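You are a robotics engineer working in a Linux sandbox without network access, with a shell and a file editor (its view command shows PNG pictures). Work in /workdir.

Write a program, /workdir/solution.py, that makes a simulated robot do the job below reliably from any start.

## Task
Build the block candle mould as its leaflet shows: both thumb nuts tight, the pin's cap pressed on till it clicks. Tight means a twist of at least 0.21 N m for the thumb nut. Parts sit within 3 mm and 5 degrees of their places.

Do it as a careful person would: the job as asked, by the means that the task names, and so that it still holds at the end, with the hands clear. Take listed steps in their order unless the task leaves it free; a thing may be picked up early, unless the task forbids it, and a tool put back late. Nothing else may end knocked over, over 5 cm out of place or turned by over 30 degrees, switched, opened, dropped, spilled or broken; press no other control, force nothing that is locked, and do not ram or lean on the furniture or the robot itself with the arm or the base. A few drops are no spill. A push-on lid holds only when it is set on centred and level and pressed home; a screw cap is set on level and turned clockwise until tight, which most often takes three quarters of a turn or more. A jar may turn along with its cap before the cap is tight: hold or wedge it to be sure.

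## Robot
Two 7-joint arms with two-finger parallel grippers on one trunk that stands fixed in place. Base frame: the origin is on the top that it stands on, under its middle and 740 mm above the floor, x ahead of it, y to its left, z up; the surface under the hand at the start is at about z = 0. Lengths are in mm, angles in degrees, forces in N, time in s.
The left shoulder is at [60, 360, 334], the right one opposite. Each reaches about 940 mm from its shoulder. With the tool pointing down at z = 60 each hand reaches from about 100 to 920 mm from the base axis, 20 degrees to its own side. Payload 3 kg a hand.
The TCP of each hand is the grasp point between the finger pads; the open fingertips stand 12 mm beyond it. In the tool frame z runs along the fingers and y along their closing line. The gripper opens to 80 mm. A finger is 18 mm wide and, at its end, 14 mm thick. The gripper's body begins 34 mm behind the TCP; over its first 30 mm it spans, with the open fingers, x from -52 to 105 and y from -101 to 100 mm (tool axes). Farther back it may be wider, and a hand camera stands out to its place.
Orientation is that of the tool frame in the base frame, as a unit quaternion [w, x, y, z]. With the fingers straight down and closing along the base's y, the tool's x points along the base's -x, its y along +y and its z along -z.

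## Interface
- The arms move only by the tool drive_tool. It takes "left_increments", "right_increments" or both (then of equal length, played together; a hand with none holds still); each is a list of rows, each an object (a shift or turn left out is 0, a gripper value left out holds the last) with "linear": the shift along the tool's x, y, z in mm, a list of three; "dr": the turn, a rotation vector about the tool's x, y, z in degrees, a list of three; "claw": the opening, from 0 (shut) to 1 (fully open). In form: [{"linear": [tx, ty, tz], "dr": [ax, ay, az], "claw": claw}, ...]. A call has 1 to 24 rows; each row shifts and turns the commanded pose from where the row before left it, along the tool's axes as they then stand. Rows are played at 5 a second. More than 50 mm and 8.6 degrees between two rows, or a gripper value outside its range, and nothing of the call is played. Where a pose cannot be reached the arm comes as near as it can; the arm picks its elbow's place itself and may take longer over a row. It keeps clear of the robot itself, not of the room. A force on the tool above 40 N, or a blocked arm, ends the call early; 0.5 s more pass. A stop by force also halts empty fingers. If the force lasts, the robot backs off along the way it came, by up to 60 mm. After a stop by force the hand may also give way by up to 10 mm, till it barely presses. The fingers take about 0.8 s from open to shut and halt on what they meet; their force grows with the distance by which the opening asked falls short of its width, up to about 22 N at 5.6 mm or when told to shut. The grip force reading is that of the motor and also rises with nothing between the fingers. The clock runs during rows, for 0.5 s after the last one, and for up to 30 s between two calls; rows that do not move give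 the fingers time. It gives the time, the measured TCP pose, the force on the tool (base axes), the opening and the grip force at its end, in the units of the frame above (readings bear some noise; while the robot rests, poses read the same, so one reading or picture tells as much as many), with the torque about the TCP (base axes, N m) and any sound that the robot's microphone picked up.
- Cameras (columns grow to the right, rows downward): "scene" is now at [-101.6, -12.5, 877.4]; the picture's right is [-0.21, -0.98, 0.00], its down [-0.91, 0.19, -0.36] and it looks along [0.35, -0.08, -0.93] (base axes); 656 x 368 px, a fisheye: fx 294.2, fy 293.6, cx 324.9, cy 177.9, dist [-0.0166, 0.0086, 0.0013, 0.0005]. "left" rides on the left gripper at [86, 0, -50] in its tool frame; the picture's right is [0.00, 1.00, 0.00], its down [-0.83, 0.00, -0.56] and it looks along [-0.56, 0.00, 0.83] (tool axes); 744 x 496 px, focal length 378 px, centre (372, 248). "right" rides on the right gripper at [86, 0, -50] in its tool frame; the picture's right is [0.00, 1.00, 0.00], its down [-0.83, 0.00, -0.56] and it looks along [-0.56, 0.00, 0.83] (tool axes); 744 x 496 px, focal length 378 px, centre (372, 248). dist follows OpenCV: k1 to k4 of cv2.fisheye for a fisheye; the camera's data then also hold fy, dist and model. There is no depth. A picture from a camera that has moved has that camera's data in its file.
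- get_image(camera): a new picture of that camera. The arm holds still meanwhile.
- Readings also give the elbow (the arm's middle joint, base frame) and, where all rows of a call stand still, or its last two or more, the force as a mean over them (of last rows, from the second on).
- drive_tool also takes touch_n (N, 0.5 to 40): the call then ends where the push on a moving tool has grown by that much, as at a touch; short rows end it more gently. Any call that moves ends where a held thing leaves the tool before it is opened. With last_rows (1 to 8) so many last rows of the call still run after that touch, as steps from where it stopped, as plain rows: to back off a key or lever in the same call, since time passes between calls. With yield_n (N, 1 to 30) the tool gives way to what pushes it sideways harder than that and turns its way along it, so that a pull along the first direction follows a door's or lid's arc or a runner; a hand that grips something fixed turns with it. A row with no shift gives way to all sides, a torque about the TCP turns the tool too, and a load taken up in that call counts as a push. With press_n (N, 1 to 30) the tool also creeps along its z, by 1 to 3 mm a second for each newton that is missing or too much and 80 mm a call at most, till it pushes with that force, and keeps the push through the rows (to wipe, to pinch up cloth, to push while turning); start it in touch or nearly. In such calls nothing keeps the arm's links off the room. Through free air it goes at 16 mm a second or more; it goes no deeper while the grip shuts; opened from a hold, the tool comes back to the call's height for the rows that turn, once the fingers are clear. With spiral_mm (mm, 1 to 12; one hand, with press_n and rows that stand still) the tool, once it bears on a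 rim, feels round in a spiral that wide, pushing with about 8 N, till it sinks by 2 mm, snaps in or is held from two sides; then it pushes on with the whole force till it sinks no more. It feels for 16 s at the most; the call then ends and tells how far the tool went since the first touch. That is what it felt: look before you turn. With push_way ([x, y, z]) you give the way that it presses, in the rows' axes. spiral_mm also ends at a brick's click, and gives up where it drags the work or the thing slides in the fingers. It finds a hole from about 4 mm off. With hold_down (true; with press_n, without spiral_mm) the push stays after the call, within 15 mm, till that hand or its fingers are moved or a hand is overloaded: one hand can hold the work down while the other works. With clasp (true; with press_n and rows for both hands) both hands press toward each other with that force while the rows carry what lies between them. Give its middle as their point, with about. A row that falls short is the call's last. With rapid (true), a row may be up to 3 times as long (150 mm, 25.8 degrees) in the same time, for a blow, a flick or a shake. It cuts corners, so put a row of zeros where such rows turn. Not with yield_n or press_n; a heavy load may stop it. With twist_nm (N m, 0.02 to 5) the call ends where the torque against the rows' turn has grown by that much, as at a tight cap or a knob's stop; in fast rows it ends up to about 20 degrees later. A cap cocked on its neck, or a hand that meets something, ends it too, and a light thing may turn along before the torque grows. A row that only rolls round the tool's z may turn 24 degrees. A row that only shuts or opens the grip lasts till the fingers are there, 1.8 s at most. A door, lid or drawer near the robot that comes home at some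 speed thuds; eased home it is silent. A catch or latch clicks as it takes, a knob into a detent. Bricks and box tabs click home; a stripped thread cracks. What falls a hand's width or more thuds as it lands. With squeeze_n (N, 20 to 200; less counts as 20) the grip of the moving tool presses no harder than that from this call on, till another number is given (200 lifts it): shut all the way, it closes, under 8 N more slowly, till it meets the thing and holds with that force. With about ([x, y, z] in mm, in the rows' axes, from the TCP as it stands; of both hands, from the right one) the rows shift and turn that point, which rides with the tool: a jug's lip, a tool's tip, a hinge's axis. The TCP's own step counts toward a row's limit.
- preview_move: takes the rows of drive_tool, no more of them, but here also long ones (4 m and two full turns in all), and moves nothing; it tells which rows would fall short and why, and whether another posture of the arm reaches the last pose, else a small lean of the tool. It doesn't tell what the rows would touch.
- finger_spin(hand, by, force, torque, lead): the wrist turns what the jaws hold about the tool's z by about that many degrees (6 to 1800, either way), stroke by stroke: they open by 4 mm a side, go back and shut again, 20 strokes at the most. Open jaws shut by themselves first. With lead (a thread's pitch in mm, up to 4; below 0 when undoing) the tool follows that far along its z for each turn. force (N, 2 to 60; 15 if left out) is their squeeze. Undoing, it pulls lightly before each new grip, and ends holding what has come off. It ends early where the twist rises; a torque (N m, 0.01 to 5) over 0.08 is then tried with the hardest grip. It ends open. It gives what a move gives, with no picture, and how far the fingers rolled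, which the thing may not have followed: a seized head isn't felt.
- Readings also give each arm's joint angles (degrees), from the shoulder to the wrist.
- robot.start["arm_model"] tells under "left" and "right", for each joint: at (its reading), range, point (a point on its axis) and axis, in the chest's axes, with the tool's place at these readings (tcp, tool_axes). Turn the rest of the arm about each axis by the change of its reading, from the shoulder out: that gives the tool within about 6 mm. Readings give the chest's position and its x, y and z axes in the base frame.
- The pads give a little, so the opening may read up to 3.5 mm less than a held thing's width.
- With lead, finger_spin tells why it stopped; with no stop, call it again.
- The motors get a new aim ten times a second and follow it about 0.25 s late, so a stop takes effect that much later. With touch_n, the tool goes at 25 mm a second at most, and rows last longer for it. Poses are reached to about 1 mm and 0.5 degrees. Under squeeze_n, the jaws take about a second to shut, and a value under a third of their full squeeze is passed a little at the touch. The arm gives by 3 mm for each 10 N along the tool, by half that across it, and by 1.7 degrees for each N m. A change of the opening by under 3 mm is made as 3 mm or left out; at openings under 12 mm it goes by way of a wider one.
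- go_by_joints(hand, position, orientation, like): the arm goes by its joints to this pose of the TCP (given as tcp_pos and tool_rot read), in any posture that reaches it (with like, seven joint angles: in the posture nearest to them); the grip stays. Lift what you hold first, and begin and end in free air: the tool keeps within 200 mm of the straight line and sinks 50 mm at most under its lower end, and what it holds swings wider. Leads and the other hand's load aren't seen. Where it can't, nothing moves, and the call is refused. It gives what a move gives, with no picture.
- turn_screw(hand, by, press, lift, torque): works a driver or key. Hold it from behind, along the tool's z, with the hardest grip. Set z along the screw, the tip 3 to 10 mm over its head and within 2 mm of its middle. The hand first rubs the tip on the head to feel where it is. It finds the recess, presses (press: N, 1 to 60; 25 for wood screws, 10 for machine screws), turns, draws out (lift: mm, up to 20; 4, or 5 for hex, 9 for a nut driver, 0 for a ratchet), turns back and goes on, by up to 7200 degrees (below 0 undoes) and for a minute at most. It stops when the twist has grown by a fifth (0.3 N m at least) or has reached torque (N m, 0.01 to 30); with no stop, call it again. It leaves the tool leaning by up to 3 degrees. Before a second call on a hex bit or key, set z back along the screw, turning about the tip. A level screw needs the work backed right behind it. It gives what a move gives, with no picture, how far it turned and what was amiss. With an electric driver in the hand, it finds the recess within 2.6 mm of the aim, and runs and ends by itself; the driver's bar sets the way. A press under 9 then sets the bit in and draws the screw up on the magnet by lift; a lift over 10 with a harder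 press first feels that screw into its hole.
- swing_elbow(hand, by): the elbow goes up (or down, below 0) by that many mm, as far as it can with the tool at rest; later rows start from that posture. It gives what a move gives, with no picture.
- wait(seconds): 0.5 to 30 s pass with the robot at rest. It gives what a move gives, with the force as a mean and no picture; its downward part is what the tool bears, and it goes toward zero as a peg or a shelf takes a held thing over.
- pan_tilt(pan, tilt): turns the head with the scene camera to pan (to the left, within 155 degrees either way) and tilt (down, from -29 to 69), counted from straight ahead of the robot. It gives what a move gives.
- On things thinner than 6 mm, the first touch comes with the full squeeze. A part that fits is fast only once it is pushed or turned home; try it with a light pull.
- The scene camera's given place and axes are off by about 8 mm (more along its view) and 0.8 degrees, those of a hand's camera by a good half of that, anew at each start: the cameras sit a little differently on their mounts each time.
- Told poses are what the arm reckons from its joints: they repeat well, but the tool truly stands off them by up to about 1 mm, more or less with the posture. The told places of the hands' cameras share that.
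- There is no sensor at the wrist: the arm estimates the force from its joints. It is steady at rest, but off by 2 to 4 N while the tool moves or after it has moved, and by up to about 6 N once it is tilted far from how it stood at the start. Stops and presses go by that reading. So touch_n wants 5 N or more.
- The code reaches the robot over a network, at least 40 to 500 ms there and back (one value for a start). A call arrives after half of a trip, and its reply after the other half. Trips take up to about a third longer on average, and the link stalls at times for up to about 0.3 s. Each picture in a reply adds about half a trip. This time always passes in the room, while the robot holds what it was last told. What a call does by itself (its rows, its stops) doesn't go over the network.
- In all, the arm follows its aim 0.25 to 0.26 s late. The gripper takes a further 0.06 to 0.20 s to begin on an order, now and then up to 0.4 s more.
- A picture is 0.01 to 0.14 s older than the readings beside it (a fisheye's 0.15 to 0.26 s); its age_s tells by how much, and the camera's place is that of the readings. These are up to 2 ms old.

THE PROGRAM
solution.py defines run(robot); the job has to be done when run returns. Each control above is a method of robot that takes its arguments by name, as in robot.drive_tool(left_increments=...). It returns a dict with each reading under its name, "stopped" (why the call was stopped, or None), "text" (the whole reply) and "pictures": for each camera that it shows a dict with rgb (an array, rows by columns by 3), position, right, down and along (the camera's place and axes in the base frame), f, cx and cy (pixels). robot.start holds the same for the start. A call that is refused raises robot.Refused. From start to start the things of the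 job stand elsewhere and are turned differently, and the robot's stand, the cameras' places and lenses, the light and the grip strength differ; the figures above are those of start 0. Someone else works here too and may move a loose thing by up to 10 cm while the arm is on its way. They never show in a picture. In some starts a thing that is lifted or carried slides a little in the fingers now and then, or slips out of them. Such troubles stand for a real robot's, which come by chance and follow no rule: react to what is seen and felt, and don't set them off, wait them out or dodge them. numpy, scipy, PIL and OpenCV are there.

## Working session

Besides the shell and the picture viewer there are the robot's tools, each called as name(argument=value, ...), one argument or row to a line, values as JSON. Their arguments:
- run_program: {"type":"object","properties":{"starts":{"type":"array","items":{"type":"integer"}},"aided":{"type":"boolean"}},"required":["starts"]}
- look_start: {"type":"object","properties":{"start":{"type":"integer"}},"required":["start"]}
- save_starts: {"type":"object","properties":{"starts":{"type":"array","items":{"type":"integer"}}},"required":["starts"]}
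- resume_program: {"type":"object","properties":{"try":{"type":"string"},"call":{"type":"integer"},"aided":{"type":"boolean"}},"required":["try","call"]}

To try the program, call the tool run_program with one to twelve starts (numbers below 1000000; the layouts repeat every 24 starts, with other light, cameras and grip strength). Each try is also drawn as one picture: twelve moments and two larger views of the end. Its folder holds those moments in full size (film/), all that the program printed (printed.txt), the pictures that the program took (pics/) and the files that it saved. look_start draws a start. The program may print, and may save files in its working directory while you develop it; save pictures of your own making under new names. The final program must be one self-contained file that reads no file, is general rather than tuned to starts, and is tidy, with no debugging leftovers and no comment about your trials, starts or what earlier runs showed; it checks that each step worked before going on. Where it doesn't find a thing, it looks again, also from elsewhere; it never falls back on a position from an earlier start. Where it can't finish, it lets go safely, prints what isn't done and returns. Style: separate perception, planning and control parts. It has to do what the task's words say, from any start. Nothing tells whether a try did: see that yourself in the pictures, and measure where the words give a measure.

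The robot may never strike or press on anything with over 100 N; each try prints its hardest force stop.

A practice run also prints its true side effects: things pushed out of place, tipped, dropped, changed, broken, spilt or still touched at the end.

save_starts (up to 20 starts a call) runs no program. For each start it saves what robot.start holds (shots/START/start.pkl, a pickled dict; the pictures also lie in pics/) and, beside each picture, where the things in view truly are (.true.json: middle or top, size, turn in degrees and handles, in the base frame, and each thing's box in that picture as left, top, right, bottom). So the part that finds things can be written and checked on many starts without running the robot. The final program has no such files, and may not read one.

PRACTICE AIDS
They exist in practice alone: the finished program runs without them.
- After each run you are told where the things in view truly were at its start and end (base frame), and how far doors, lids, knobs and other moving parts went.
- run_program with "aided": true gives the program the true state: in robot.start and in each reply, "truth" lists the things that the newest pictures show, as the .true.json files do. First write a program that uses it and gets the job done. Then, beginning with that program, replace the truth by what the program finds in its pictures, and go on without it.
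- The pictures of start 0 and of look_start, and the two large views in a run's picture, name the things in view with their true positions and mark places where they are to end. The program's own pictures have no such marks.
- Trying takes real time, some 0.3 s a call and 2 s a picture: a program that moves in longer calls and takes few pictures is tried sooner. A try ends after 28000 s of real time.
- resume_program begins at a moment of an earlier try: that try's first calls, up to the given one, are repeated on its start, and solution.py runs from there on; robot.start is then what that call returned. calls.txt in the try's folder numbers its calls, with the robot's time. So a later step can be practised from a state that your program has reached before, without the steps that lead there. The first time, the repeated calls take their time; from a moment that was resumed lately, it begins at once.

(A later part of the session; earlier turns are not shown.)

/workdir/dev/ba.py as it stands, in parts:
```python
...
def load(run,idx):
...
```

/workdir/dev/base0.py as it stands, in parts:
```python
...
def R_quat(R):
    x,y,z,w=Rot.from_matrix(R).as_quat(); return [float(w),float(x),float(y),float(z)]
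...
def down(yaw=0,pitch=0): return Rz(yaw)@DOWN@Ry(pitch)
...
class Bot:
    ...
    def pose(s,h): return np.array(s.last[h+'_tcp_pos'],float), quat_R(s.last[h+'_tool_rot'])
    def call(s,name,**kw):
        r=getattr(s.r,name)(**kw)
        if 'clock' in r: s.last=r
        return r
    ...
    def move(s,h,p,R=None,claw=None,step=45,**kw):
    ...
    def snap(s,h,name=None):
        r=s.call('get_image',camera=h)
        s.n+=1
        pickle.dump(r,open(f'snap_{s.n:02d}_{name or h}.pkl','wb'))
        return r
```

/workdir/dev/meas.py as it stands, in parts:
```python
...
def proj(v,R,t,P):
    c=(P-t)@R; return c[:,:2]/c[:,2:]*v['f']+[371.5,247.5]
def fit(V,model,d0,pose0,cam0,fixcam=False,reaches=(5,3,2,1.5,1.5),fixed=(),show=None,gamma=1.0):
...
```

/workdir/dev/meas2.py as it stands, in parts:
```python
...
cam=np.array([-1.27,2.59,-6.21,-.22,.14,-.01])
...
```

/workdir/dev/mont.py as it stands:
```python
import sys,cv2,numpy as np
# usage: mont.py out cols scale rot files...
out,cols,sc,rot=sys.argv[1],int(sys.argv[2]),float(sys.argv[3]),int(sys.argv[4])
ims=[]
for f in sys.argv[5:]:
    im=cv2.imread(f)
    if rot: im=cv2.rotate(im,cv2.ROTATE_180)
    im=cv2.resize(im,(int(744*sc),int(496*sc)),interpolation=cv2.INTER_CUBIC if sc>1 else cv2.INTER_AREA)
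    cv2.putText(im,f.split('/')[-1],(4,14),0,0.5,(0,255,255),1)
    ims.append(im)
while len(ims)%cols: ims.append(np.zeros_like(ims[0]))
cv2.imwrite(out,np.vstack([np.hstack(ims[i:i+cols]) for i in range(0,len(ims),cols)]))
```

View /workdir/tmp/fit.png

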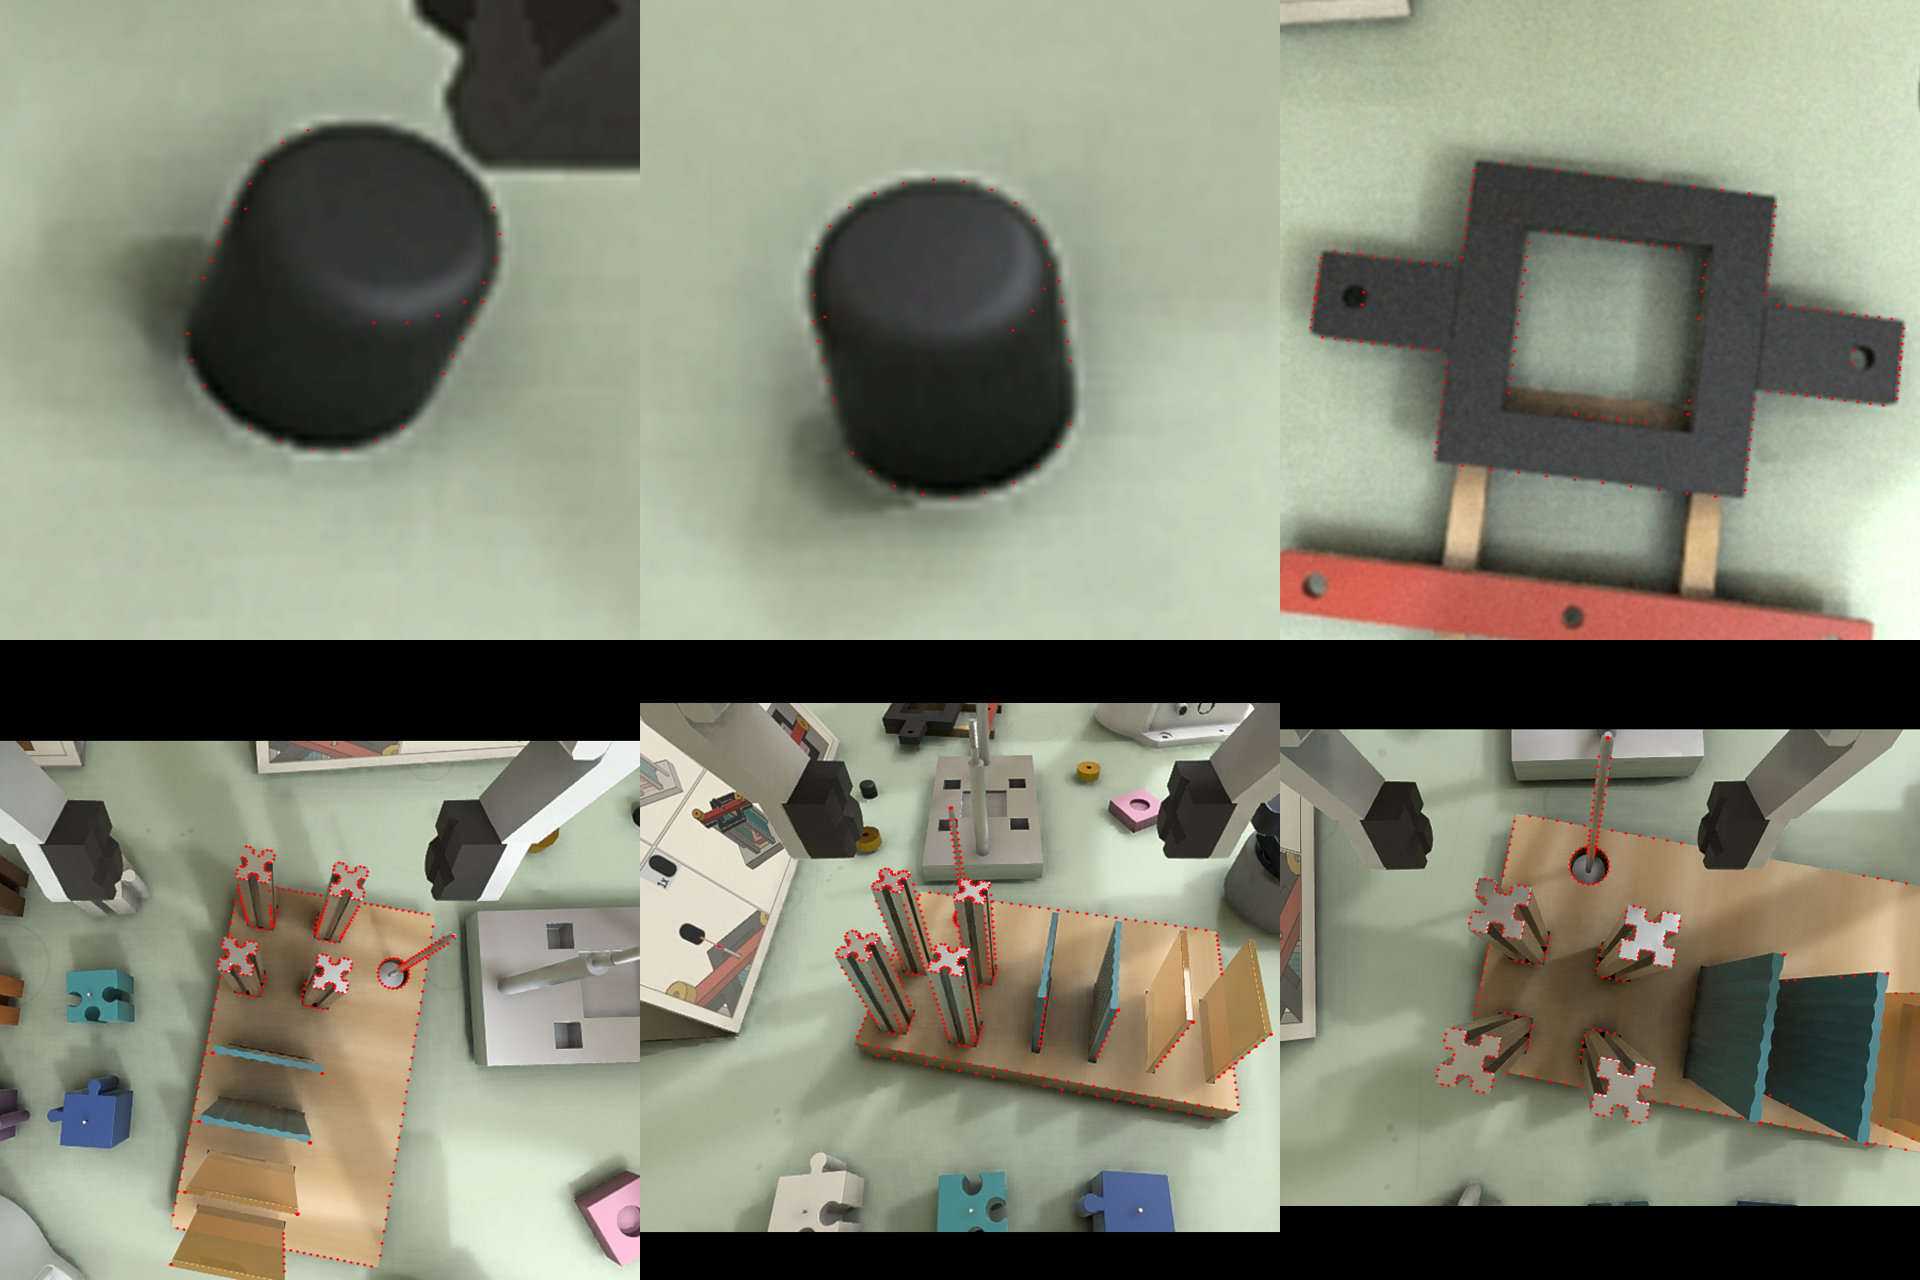

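```bash
cd /workdir; cat > dev/meas3.py <<'EOF'
from meas2 import *
V=load('006_start8',[13,14,15,16])
fit(V,rack,dict(W=146.6,L=252.5,top=18,px=-26.5,py=78.5,ps=25,a=9,g=2.5,dp=4,ptop=105,sock=20,wy=3.5,ws=38,ww=61,wt=4,wtop=91,hr=11.3,hx=50.4,hy=78.5,pr=2,pr2=1.5,pintop=123),[219.1,104.1,0,-100.65],cam,True,reaches=(2,1.5,1.5))
V=load('006_start8',range(25,30))
x=fit(V,frame,dict(a=47,e=13,L=90,top=22,bot=12,win=56,hr=3.7,hx=78),[369.2,-346,0,-97.08],np.array([-2.15,6.5,1.1,.08,-.32,.09]),fixed=('top',),reaches=(3,2,1.5,1.5),show=[0,2])
a=cv2.imread('tmp/fit.png')
x=fit(V,bar,dict(L=180,W=18,top=20,bot=12,hr=3.7,hx=78,cr=3.3),[281.5,-335.2,0,-97],x[:6],True,reaches=(3,2,1.5,1.5),show=[0])
a=np.hstack([a,cv2.imread('tmp/fit.png')])
V=load('006_start8',[6,11,12,23,24])
ims=[]
for v,P in zip(V,[(397,-75,7),(397,-75,7),(158,-198,7),(397,-75,7),(397,-75,7)]):
    R=v['R']@Rot.from_rotvec(cam[3:],degrees=True).as_matrix();u=proj(v,R,v['t']+v['R']@cam[:3],np.array([P],float))[0]
    ims.append(cv2.resize(cv2.getRectSubPix(v['img'],(80,80),tuple(u)),(384,384),interpolation=cv2.INTER_CUBIC)[::-1,::-1,::-1])
cv2.imwrite('tmp/fit.png',np.vstack([a,np.hstack(ims)]))
EOF
time python3 dev/meas3.py
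```

```text
cam [-1.26  2.61 -6.21 -0.22  0.14 -0.02] pose [ 219.09  104.07   -0.   -100.65] mad 0.153
{'W': 146.6, 'L': 252.5, 'top': 17.48, 'px': -26.5, 'py': 78.51, 'ps': 24.99, 'a': 8.88, 'g': 2.49, 'dp': 3.95, 'ptop': 104.44, 'sock': 20.21, 'wy': 3.63, 'ws': 37.99, 'ww': 60.58, 'wt': 3.43, 'wtop': 90.06, 'hr': 11.33, 'hx': 50.41, 'hy': 78.54, 'pr': 1.94, 'pr2': 0.99, 'pintop': 122.65}
{'sock': (118, 0.24), 'foot': (17, 0.12), 'outer': (272, 0.1), 'ptop': (636, 0.17), 'wv': (174, 0.23), 'pin': (118, 0.17), 'pv': (270, 0.13), 'wtop1': (84, 0.16), 'wtop0': (96, 0.2), 'wtop3': (36, 0.16), 'hole': (76, 0.1), 'pintop': (25, 0.12), 'wtop2': (47, 0.33)}
view sd [0.06 0.12 0.19 0.02 0.03 0.01]
cam [-1.23  5.06  4.72 -0.17 -0.51 -0.07] pose [ 3.6881e+02 -3.4591e+02  2.2000e-01 -9.6950e+01] mad 0.172
{'a': 46.34, 'e': 12.85, 'L': 88.68, 'bot': 13.98, 'win': 57.7, 'hr': 3.67, 'hx': 77.12}
{'hole': (115, 0.29), 'foot': (45, 0.15), 'win': (167, 0.36), 'outer': (536, 0.14)}
view sd [0.14 0.11 0.08 0.01 0.03 0.02]
cam [-1.24  5.06  4.72 -0.18 -0.51 -0.07] pose [ 2.8263e+02 -3.3547e+02  2.0000e-02 -9.6980e+01] mad 0.149
{'L': 176.8, 'W': 17.49, 'top': 21.21, 'bot': 12.86, 'hr': 3.78, 'hx': 76.79, 'cr': 3.26}
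{'hole': (120, 0.23), 'foot': (21, 0.24), 'outer': (276, 0.11), 'centre': (60, 0.18)}
view sd [0.07 0.08 0.14 0.01 0.02 0.02]
real	0m7.807s
user	0m11.620s
sys	0m0.072s
```

View /workdir/tmp/fit.png

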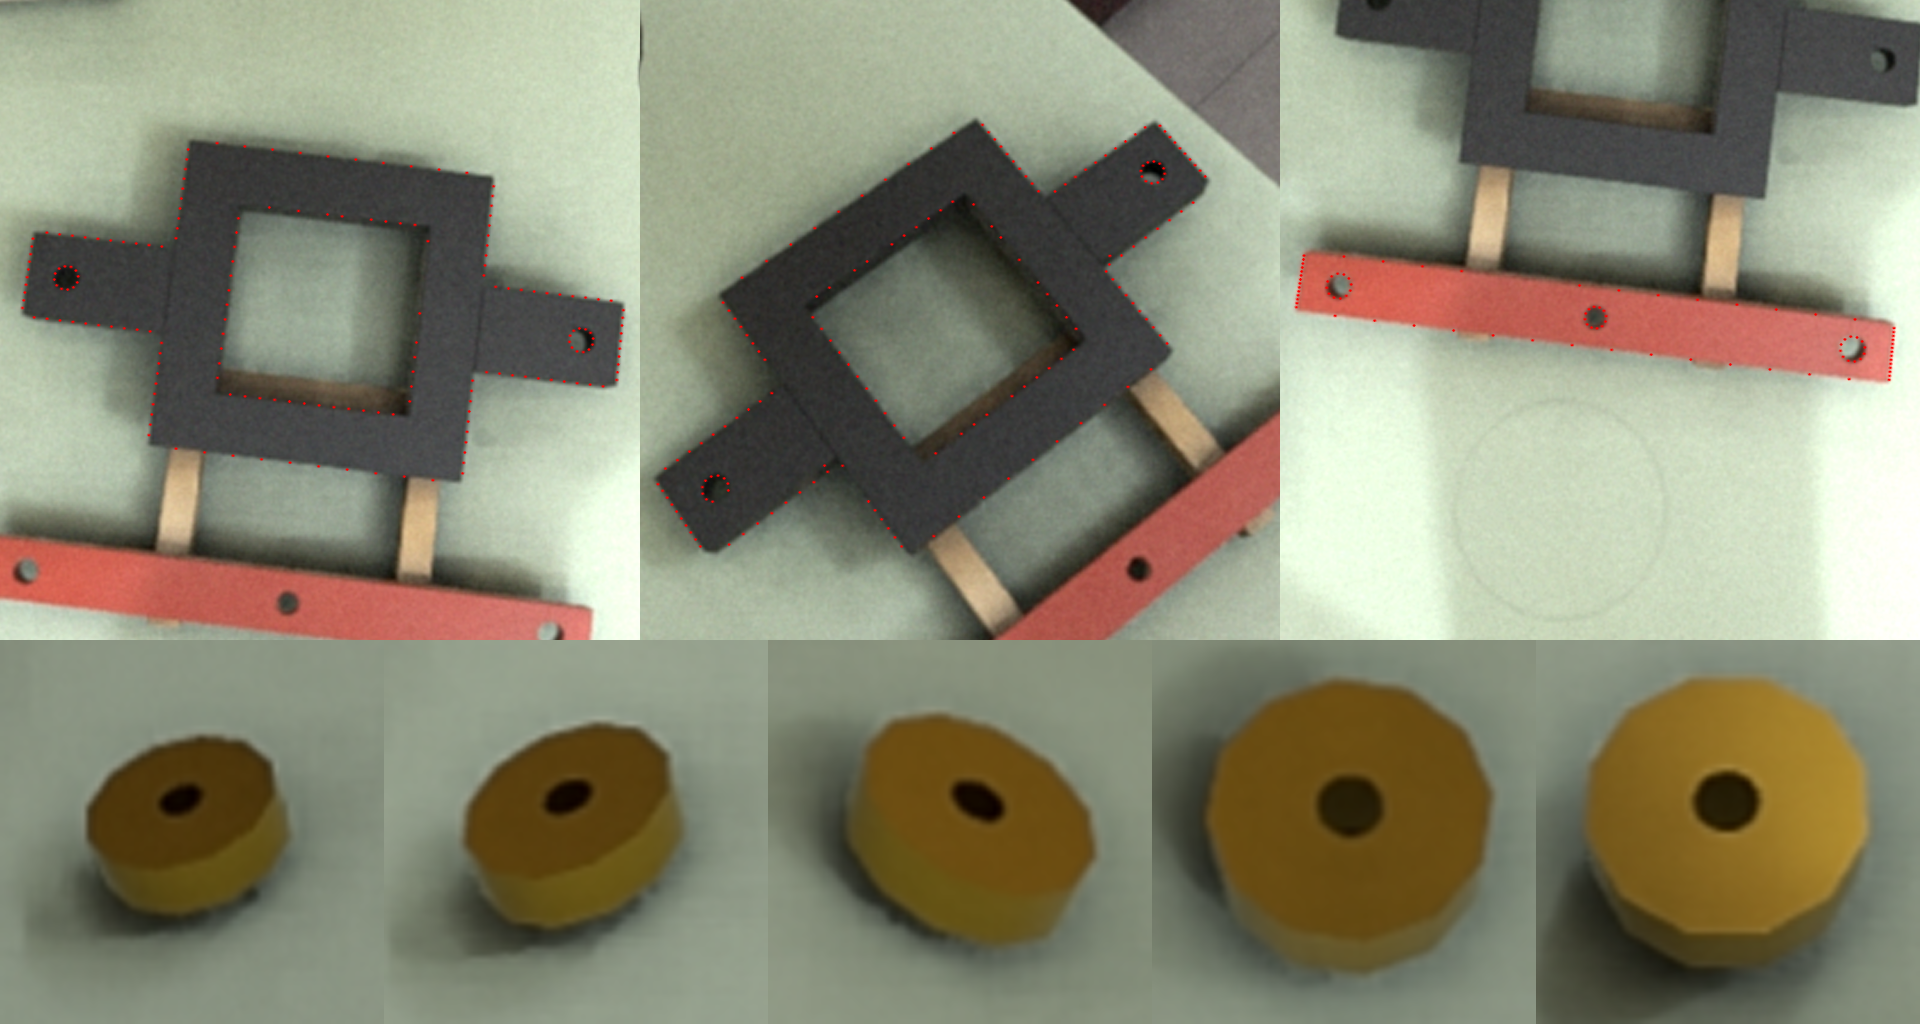

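```bash
cd /workdir
cat dev/base0.py - > solution.py <<'EOF'
def run(robot):
    b=Bot(robot)
    b.move('right',[450,-450,400],down(0))
    b.move('left',[400,200,400],down(0))
    def gj(h,p,R,like=None):
        t=b.last['clock']
        try:
            r=b.call('go_by_joints',hand=h,position=list(map(float,p)),orientation=R_quat(R),**({'like':like} if like else {}))
            p1,R1=b.pose(h)
            print('GJ',h,p,'dt',round(r['clock']-t,1),np.round(p1-p,1),np.round(Rot.from_matrix(R1@R.T).as_rotvec(degrees=True),2),r[h+'_joint angles'],r['stopped'],[k for k in r if k not in robot.start])
            return r
        except robot.Refused as e: print('REF',h,p,e)
    def pv(h,p,R):
        p0,R0=b.pose(h)
        r=robot.preview_move(**{h+'_increments':[{'linear':list(map(float,R0.T@(np.array(p)-p0))),'dr':list(map(float,Rot.from_matrix(R0.T@R).as_rotvec(degrees=True)))}]})
        print('PV',p,{k:v for k,v in r.items() if k not in('truth',)})
    print(gj('left',[300,0,330],down(180))['text'])
    b.snap('left')
    gj('left',[300,100,330],down(-150,-20)); b.snap('left')
    gj('left',[300,50,400],down(-170,-50)); b.snap('left')
    gj('left',[400,200,400],down(0),[10,-20,0,130,0,60,10])
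    pv('left',[111,-125,250],down(-30))
    pv('left',[300,0,250],down(-30))
    pv('left',[60,250,250],down(-30))
    gj('left',[400,400,400],down(0),[10,-20,0,130,0,60,10])
    gj('right',[100,-100,330],down(110,-20)); b.snap('right')
    gj('right',[250,-400,330],down(0))
    pv('right',[250,-400,20],down(0))
    gj('right',[209,-375,200],down(90))
    pv('right',[209,-375,20],down(90))
    gj('right',[209,-375,200],down(180))
    pv('right',[209,-375,20],down(180))
    gj('right',[160,-360,330],down(180))
    gj('right',[450,-450,400],down(0),[-10,-20,0,130,0,60,-10])
EOF
```

```text
(no output)
```

run_program(
  starts=[2],
)

```text
start 2: the program ran to its end; ended at 26 s after 23 calls; force stops 0; side effects: none; picture: runs/007_start2/film.png
truly, at the start (base frame, mm): mould base middle [385.0, -112.0, 69.0], turned 91.0 degrees; mould pad middle [167.0, -217.0, 7.0], turned -82.0 degrees; corner post middle [456.0, 151.0, 55.0], turned -86.0 degrees; corner post middle [460.0, 101.0, 55.0], turned -86.0 degrees; corner post middle [406.0, 147.0, 55.0], turned -86.0 degrees; corner post middle [410.0, 97.0, 55.0], turned -86.0 degrees; fluted mould wall middle [359.0, 118.0, 48.0], turned -86.0 degrees; fluted mould wall middle [321.0, 115.0, 48.0], turned -86.0 degrees; smooth mould wall middle [283.0, 112.0, 48.0], turned -86.0 degrees; smooth mould wall middle [245.0, 110.0, 48.0], turned -86.0 degrees; top frame middle [393.0, -332.0, 17.0], turned -80.0 degrees; centring bar middle [306.0, -347.0, 16.0], turned -80.0 degrees; thumb nut middle [156.0, -146.0, 7.0], turned -146.0 degrees; thumb nut middle [284.0, -118.0, 7.0], turned -96.0 degrees; mould leaflet middle [628.0, -55.0, 133.0], turned -92.0 degrees; light switch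 rocker middle [785.0, -250.0, 453.0], turned to 7.0 degrees (shut -7.0, open 7.0)
truly, at the end (base frame, mm): mould base middle [385.0, -112.0, 69.0], turned 91.0 degrees; mould pad middle [167.0, -217.0, 7.0], turned -82.0 degrees; corner post middle [456.0, 151.0, 55.0], turned -86.0 degrees; corner post middle [460.0, 101.0, 55.0], turned -86.0 degrees; corner post middle [406.0, 147.0, 55.0], turned -86.0 degrees; corner post middle [410.0, 97.0, 55.0], turned -86.0 degrees; fluted mould wall middle [359.0, 118.0, 48.0], turned -86.0 degrees; fluted mould wall middle [321.0, 115.0, 48.0], turned -86.0 degrees; smooth mould wall middle [283.0, 112.0, 48.0], turned -86.0 degrees; smooth mould wall middle [245.0, 110.0, 48.0], turned -86.0 degrees; top frame middle [393.0, -332.0, 17.0], turned -80.0 degrees; centring bar middle [306.0, -347.0, 16.0], turned -80.0 degrees; thumb nut middle [156.0, -146.0, 7.0], turned -146.0 degrees; thumb nut middle [284.0, -118.0, 7.0], turned -96.0 degrees; puzzle leaflet middle [604.0, 490.0, 133.0], turned -90.0 degrees; brown interlocking candle middle [405.0, 340.0, 17.0], turned -96.0 degrees
truly, parts that move: light switch rocker turns from -7 (shut) to 7 (open) degrees: 7 at the start, 7 to 7 on the way, 7 at the end
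would meet the robot's body; short by 143.0 mm and 12.0 degrees; no clear posture reaches the last pose from here)", 'left hand would fall short': "row 1 (row 1: the arm would meet the robot's body; short by 143.0 mm and 12.0 degrees; no clear posture reaches the last pose from here)", 'pictures': {}}
GJ left [400, 400, 400] dt 2.8 [ 0.8 -0.8  0.1] [0.23 0.   0.11] [-7.3, -39.4, 0.7, 145.0, 0.3, 74.4, -6.8] None []
GJ right [100, -100, 330] dt 2.3 [ 0.1  0.1 -0.4] [ 0.03 -0.04 -0.07] [38.7, -80.2, 29.9, 171.6, 48.0, 79.9, -69.1] None []
GJ right [250, -400, 330] dt 2.6 [ 0.1 -0.3  0.3] [ 0.34 -0.23  0.  ] [-16.2, -75.2, 3.2, 171.1, 3.5, 84.1, -15.7] None []
PV [250, -400, 20] {'stopped': None, 'text': "right hand would fall short: row 1 (row 1: the arm would meet the robot's body; short by 281.0 mm and 0.0 degrees; no clear posture reaches the last pose from here; it does with the tool turned by [0.0, 15.0, 0.0] degrees about the base axes)", 'right hand would fall short': "row 1 (row 1: the arm would meet the robot's body; short by 281.0 mm and 0.0 degrees; no clear posture reaches the last pose from here; it does with the tool turned by [0.0, 15.0, 0.0] degrees about the base axes)", 'pictures': {}}
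REF right [209, -375, 200] it found no way there; nothing moved
PV [209, -375, 20] {'stopped': None, 'text': "right hand would fall short: row 1 (row 1: the arm would meet the robot's body; short by 286.0 mm and 82.0 degrees; no clear posture reaches the last pose from here)", 'right hand would fall short': "row 1 (row 1: the arm would meet the robot's body; short by 286.0 mm and 82.0 degrees; no clear posture reaches the last pose from here)", 'pictures': {}}
REF right [209, -375, 200] it found no way there; nothing moved
PV [209, -375, 20] {'stopped': None, 'text': "right hand would fall short: row 1 (row 1: the arm would meet the robot's body; short by 285.0 mm and 163.0 degrees; no clear posture reaches the last pose from here; it does with the tool turned by [-11.0, 11.0, 0.0] degrees about the base axes)", 'right hand would fall short': "row 1 (row 1: the arm would meet the robot's body; short by 285.0 mm and 163.0 degrees; no clear posture reaches the last pose from here; it does with the tool turned by [-11.0, 11.0, 0.0] degrees about the base axes)", 'pictures': {}}
REF right [160, -360, 330] it found no way there; nothing moved
GJ right [450, -450, 400] dt 3.2 [ 0.  -0.1 -0.3] [ 0.23 -0.11 -0.11] [-16.4, -28.5, 2.8, 137.1, 1.6, 71.4, -14.4] None []
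```

```bash
cd /workdir; grep -E "^(GJ|REF|PV|went|left)" runs/007_start2/printed.txt | cut -c1-260 | head -16; P=runs/007_start2/pics; F=($(ls $P/0*_left.png | tail -n +2) $(ls $P/0*_right.png | tail -n +2)); python3 dev/mont.py tmp/a.png 2 1 1 ${F[@]}
```

```text
GJ left [300, 0, 330] dt 3.9 [-0.4 -0.3 -0.2] [ 0.11 -0.11  0.  ] [125.9, -43.5, -60.3, 137.3, -39.0, 72.6, -92.3] None []
left_tcp_pos: [299.6, -0.3, 329.8]
left_tool_rot: [-0.001, 1.0, 0.0, 0.001]
left_wrist_force: [0.2, 0.8, 1.9]
left_ft_torque: [-0.07, 0.1, 0.01]
left_gripper_width: 80.0
left_finger_force: 0.0
left_joint angles: [125.9, -43.5, -60.3, 137.3, -39.0, 72.6, -92.3]
left_elbow: [228.1, 470.0, 590.9]
GJ left [300, 100, 330] dt 1.7 [-0.1  0.5  0.3] [-0.12  0.    0.04] [103.2, -58.0, -56.6, 147.9, -26.2, 73.4, -78.6] None []
GJ left [300, 50, 400] dt 1.8 [-0.1 -0.4  0. ] [ 0.11 -0.15 -0.3 ] [125.9, -57.2, -71.1, 125.3, -3.5, 90.7, -97.3] None []
GJ left [400, 200, 400] dt 4.2 [ 0.2  0.2 -0.5] [-0.23  0.    0.34] [16.0, -33.4, 7.6, 140.7, 4.5, 72.5, 21.3] None []
PV [111, -125, 250] {'stopped': None, 'text': 'left hand would fall short: row 1 (row 1: the arm would meet the other arm; short by 11.0 mm and 1.0 degrees; no clear posture reaches the last pose from here; it does with the tool turned by [-13.0, 8.0, 0.0] deg
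PV [300, 0, 250] {'stopped': None, 'text': 'every row is in reach', 'every row is in reach': '', 'pictures': {}}
PV [60, 250, 250] {'stopped': None, 'text': "left hand would fall short: row 1 (row 1: the arm would meet the robot's body; short by 143.0 mm and 12.0 degrees; no clear posture reaches the last pose from here)", 'left hand would fall short': "row 1 (row 1: the
GJ left [400, 400, 400] dt 2.8 [ 0.8 -0.8  0.1] [0.23 0.   0.11] [-7.3, -39.4, 0.7, 145.0, 0.3, 74.4, -6.8] None []
```

View /workdir/tmp/a.png

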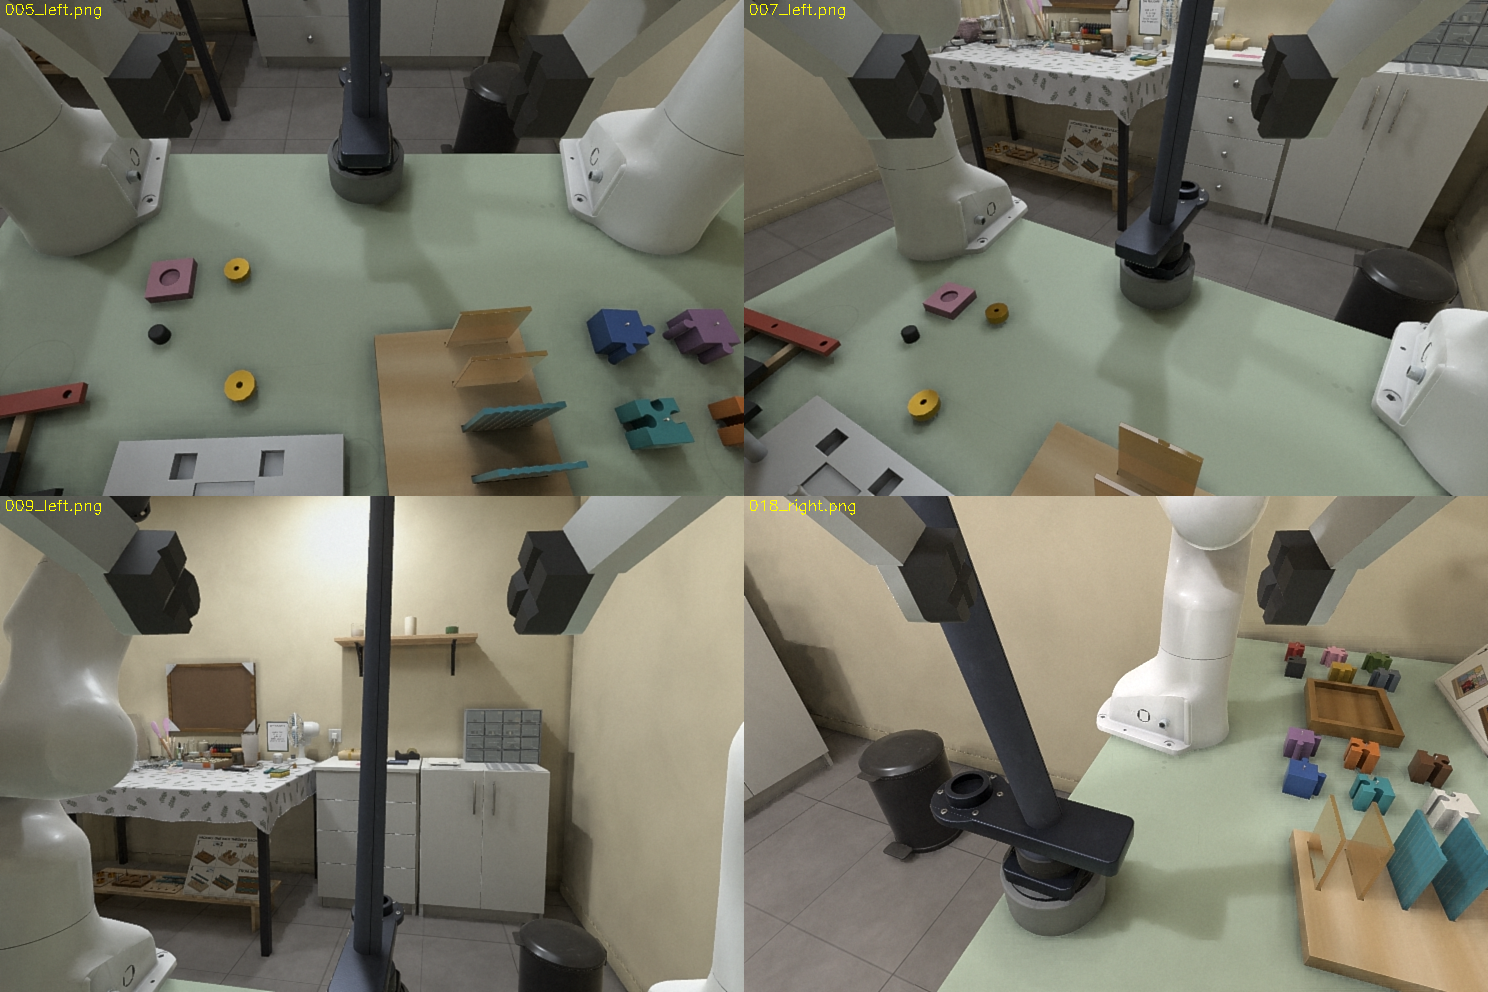

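```bash
cd /workdir; mkdir -p src; cat > src/10_geometry.py <<'EOF'
"""Builds the block candle mould as its leaflet shows.

The file has five parts: geometry, the kit, perception, planning and control, and then the job.
Lengths are in mm and angles in degrees; poses are 4 x 4 matrices in the robot's base frame.
"""
import itertools
from dataclasses import dataclass, field

import cv2
import numpy as np
from scipy.spatial.transform import Rotation


class Trouble(Exception):
    """A step did not work; the text says what was seen or felt."""


# ================================================================================================
# Geometry
# ================================================================================================

def shift(x=0.0, y=0.0, z=0.0):
    pose = np.eye(4)
    pose[:3, 3] = x, y, z
    return pose


def turn(x=0.0, y=0.0, z=0.0):
    """The turn about the rotation vector (x, y, z)."""
    pose = np.eye(4)
    pose[:3, :3] = cv2.Rodrigues(np.radians([float(x), float(y), float(z)]))[0]
    return pose


def upright(x, y, z=0.0, yaw=0.0):
    return shift(x, y, z) @ turn(z=yaw)


def nudge(step):
    """The pose of six numbers: a shift, then a rotation vector."""
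    return shift(*step[:3]) @ turn(*step[3:6])


def as_step(pose):
    return np.r_[pose[:3, 3], Rotation.from_matrix(pose[:3, :3]).as_rotvec(degrees=True)]


def inverse(pose):
    return np.linalg.inv(pose)


def carry(pose, points):
    return np.asarray(points, float) @ pose[:3, :3].T + pose[:3, 3]


def yaw_of(pose):
    return float(np.degrees(np.arctan2(pose[1, 0], pose[0, 0])))


def tilt_of(pose):
    return float(np.degrees(np.arccos(np.clip(pose[2, 2], -1, 1))))


def levelled(pose):
    return upright(*pose[:3, 3], yaw_of(pose))


def apart(first, second):
    """The level distance between two poses."""
    return float(np.linalg.norm(first[:2, 3] - second[:2, 3]))


def unit(vectors):
    return vectors / np.maximum(np.linalg.norm(vectors, axis=-1, keepdims=True), 1e-9)


def box(x, y, z):
    """A box from its three (low, high) spans; a single number is a half width."""
    return np.array([(-span, span) if np.isscalar(span) else span for span in (x, y, z)], float).T


def box_distance(points, boxes):
    """Signed distances of points (..., 3) from each of the boxes: (..., number of boxes)."""
    boxes = np.asarray(boxes)
    out = np.maximum(boxes[:, 0] - points[..., None, :], points[..., None, :] - boxes[:, 1])
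    return np.linalg.norm(np.maximum(out, 0), axis=-1) + np.minimum(out.max(axis=-1), 0)


def box_skin(solid, spacing):
    """Points on the faces of a box."""
    axes = [np.linspace(low, high, int(np.ceil((high - low) / spacing)) + 1) for low, high in solid.T]
    grid = np.stack(np.meshgrid(*axes), -1).reshape(-1, 3)
    return grid[((grid == solid[0]) | (grid == solid[1])).any(axis=1)]


def rectangle(half_x, half_y, x=0.0, y=0.0):
    return np.array([[-1, -1], [1, -1], [1, 1], [-1, 1]]) * [half_x, half_y] + [x, y]


def ring(radius, sides, x=0.0, y=0.0):
    angles = np.arange(sides) * 2 * np.pi / sides
    return np.c_[x + radius * np.cos(angles), y + radius * np.sin(angles)]


FINGERS_DOWN = np.diag([-1.0, 1.0, -1.0, 1.0])
EOF
cat > src/40_arm_model.py <<'EOF'


# ================================================================================================
# Planning
# ================================================================================================

class ArmModel:
    """Kinematics and rough bulk of one arm. A posture is a row of seven joint readings."""

    # Per joint: the twist and the side step from the joint before, then the step along the axis.
    LINKS = ((0, 0, 0), (-90, 0, 0), (90, 0, 316), (90, 82.5, 0), (-90, -82.5, 384), (90, 0, 0),
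             (90, 88, 207))
    ZERO = np.array([0, 0, 0, 0, 0, 180, 180.0])
    # Balls (x, y, z, radius) that fill the pedestal and each link; the last link is the tool.
    BALLS = (
        ((0, 0, -295, 76), (-75, 0, -295, 72), (0, 0, -225, 68)),
        ((0, 0, -160, 58), (0, -20, -100, 58), (0, -45, -50, 58), (0, -68, 0, 60)),
        ((0, 0, 68, 60), (0, -50, 45, 58), (0, -100, 20, 58), (0, -160, 0, 58)),
        ((0, 0, -90, 56), (40, 30, -35, 56), (82.5, 55, 0, 56)),
        ((0, 0, 55, 56), (-40, 35, 30, 56), (-82.5, 95, 0, 56)),
        ((0, 0, -230, 56), (0, 45, -180, 44), (0, 75, -125, 34), (0, 85, -65, 34), (0, 75, 0, 52)),
        ((0, 0, 0, 50), (45, 0, 0, 48), (88, 35, 0, 46), (88, -15, 0, 46)),
        ((0, 0, -130, 46), (0, 60, -125, 28), (97, 0, -60, 20), (55, 0, -80, 12), (-38, 0, -57, 22),
         *((0, y, z, 24) for y in (-82, -41, 0, 41, 82) for z in (-54, -88)),
         (0, -48, -5, 18), (0, 48, -5, 18)),
    )
    LINK_OF = np.concatenate([[k] * len(balls) for k, balls in enumerate(BALLS)])
    RADII = np.array([ball[3] for balls in BALLS for ball in balls], float)
    MAST = np.array([(-30, 0, 30, 58), (15, 0, 95, 34), (-30, 0, 95, 34),
                     *((-45 - 0.09 * z, 0, 110 + z, 26) for z in range(0, 700, 35)),
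                     (-130, 0, 880, 90)], float)

    def __init__(self, told, chest):
        self.shoulder = np.array(told['point'][0]) + chest
        self.limits = np.array(told['range'], float)
        side = np.sign(told['axis'][0][2])
        self.sense = np.array([side, 1, side, -1, side, -1, side])

    @classmethod
    def _link(cls, k, angles):
        twist, aside, along = cls.LINKS[k]
        spin = np.tile(shift(z=along), np.shape(angles) + (1, 1))
        spin[..., 0, 0] = spin[..., 1, 1] = np.cos(angles)
        spin[..., 1, 0] = np.sin(angles)
        spin[..., 0, 1] = -spin[..., 1, 0]
        return turn(x=twist) @ shift(x=aside) @ spin

    def frames(self, postures):
        """The frames of the pedestal and the seven links, for rows of postures."""
        angles = np.radians(np.atleast_2d(postures) * self.sense + self.ZERO)
        frames = [np.tile(shift(*self.shoulder), (len(angles), 1, 1))]
        for k in range(7):
            frames.append(frames[-1] @ self._link(k, angles[:, k]))
        return frames

    def balls(self, postures):
        return np.concatenate([(frame @ np.c_[np.array(balls)[:, :3], np.ones(len(balls))].T)[:, :3]
                               for frame, balls in zip(self.frames(postures), self.BALLS)],
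                              axis=2).transpose(0, 2, 1)

    def postures(self, pose, spacing=4.0):
        """The postures within the joint limits that reach a pose, for a sweep of the last joint."""
        last = np.radians(np.arange(*self.limits[6], spacing) * self.sense[6] + self.ZERO[6])
        wrist = pose @ inverse(self._link(6, last))
        seen = (inverse(wrist) @ np.r_[self.shoulder, 1])[:, :3]
        upper, lower = np.hypot(316, 82.5), np.hypot(384, 82.5)
        with np.errstate(invalid='ignore'):
            bend = np.arccos(((seen ** 2).sum(1) - upper ** 2 - lower ** 2) / (2 * upper * lower))
            elbow = -bend - np.arctan2(82.5, 316) - np.arctan2(82.5, 384)
            along = inverse(self._link(3, np.nan_to_num(elbow)) @ self._link(4, 0.0)) @ [0, 0, -316, 1]
            roll = np.arcsin(seen[:, 2] / along[:, 0])
        found = []
        for fifth in (roll, np.pi - roll):
            sixth = (np.arctan2(along[:, 2], along[:, 0] * np.cos(fifth))
                     - np.arctan2(seen[:, 1], seen[:, 0]))
            forearm = self._link(3, elbow) @ self._link(4, fifth) @ self._link(5, sixth)
            ball = wrist[:, :3, :3] @ forearm[:, :3, :3].transpose(0, 2, 1)
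            for sign in (1, -1):
                found.append(np.c_[np.arctan2(sign * ball[:, 1, 2], sign * ball[:, 0, 2]),
                                   sign * np.arccos(np.clip(ball[:, 2, 2], -1, 1)),
                                   np.arctan2(sign * ball[:, 2, 1], -sign * ball[:, 2, 0]),
                                   elbow, fifth, sixth, last])
        middle = self.limits.mean(axis=1)
        found = (np.degrees(np.concatenate(found)) - self.ZERO) * self.sense
        found = (found - middle + 180) % 360 - 180 + middle
        return found[self.slack(found).min(axis=1) >= 0]

    def slack(self, postures):
        """How far each joint is from its nearer limit."""
        return np.minimum(postures - self.limits[:, 0], self.limits[:, 1] - postures)

    @staticmethod
    def _gap(centres, radii, others, other_radii):
        spans = np.linalg.norm(centres[:, :, None] - others[:, None], axis=-1)
        return (spans - radii[:, None] - other_radii).min(axis=(1, 2))

    def own_gap(self, balls):
        """The least gap between the far links and the arm's own near links or the mast."""
        hand, near, moving = self.LINK_OF >= 6, self.LINK_OF <= 2, self.LINK_OF >= 3
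        forearm, foot = self.LINK_OF == 5, self.LINK_OF <= 1
        return np.min([
            self._gap(balls[:, hand], self.RADII[hand], balls[:, near], self.RADII[near]),
            self._gap(balls[:, forearm], self.RADII[forearm], balls[:, foot], self.RADII[foot]),
            self._gap(balls[:, moving], self.RADII[moving], self.MAST[None, :, :3], self.MAST[:, 3])],
            axis=0)

    def gap_to_arm(self, balls, other):
        return self._gap(balls, self.RADII, other, self.RADII)
EOF
cat > dev/t_kin.py <<'EOF'
import pickle,time
exec(open('src/10_geometry.py').read()); exec(open('src/40_arm_model.py').read())
for s in (0,1,5):
    st=pickle.load(open(f'shots/{s}/start.pkl','rb'))
    for h in('left','right'):
        m=ArmModel(st['arm_model'][h],np.array(st['chest position'])); q=np.array(st[h+'_joint angles'])
        T=m.frames(q)[-1][0]; print(h,np.round(T[:3,3]-st[h+'_tcp_pos'],1),np.round(np.diag(T),3))
        t=time.time();Q=m.postures(T);t=time.time()-t; F=m.frames(Q)[-1]; print(len(Q),np.abs(F-T).max(),np.round(Q[np.abs(Q-q).sum(1).argmin()]),q,t,m.own_gap(m.balls(q)))
print(np.round(ArmModel(st['arm_model']['right'],np.array(st['chest position'])).own_gap(ArmModel(st['arm_model']['right'],np.array(st['chest position'])).balls([[-16.2, -75.2, 3.2, 171.1, 3.5, 84.1, -15.7],[38.7, -80.2, 29.9, 171.6, 48.0, 79.9, -69.1]]))))
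EOF
python3 dev/t_kin.py
```

```text
left [-0.2 -0.4 -0.4] [-1.  1. -1.  1.]
44 5.400124791776761e-13 [ 30.   6. -11. 124.   1.  50.  19.] [ 15.4   5.7   4.6 124.3  -0.6  50.   20.4] 0.0018835067749023438 [278.84435055]
right [-0.   0.  -0.1] [-1.  1. -1.  1.]
49 1.0231815394945443e-12 [-16.  -4.  15. 120.   1.  63.  -1.] [  0.   -3.5  -0.2 120.5   0.   63.   -0.2] 0.0014238357543945312 [290.62683625]
left [ 0.1 -0.3  0.1] [-1.  1. -1.  1.]
44 1.0231815394945443e-12 [ 39.   4.   4. 111.  -0.  65.  43.] [ 37.2   4.5   5.7 110.8  -0.5  64.7  43.1] 0.0019240379333496094 [234.1626508]
right [-0.1  0.2  0.4] [-1.  1. -1.  1.]
53 4.547473508864641e-13 [-27. -32.   4. 151.   2.  61. -25.] [-23.4 -31.6   0.4 150.6   0.2  61.  -23.3] 0.0016036033630371094 [202.65871169]
left [-0.3 -0.2 -0.6] [-1.  1. -1.  1.]
34 5.684341886080801e-13 [37. 14.  2. 98. -1. 68. 39.] [35.2 14.3  3.8 98.  -1.  67.9 39.3] 0.0022063255310058594 [245.63476323]
right [-0.6 -0.5 -0.1] [-1.  1. -1.  1.]
54 5.115907697472721e-13 [-16. -44.  -1. 154.  -1.  69. -17.] [-17.5 -43.5  -0.3 154.4  -0.2  69.1 -17.6] 0.001428842544555664 [162.23805444]
[48. 79.]<string>:71: RuntimeWarning: divide by zero encountered in divide
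```

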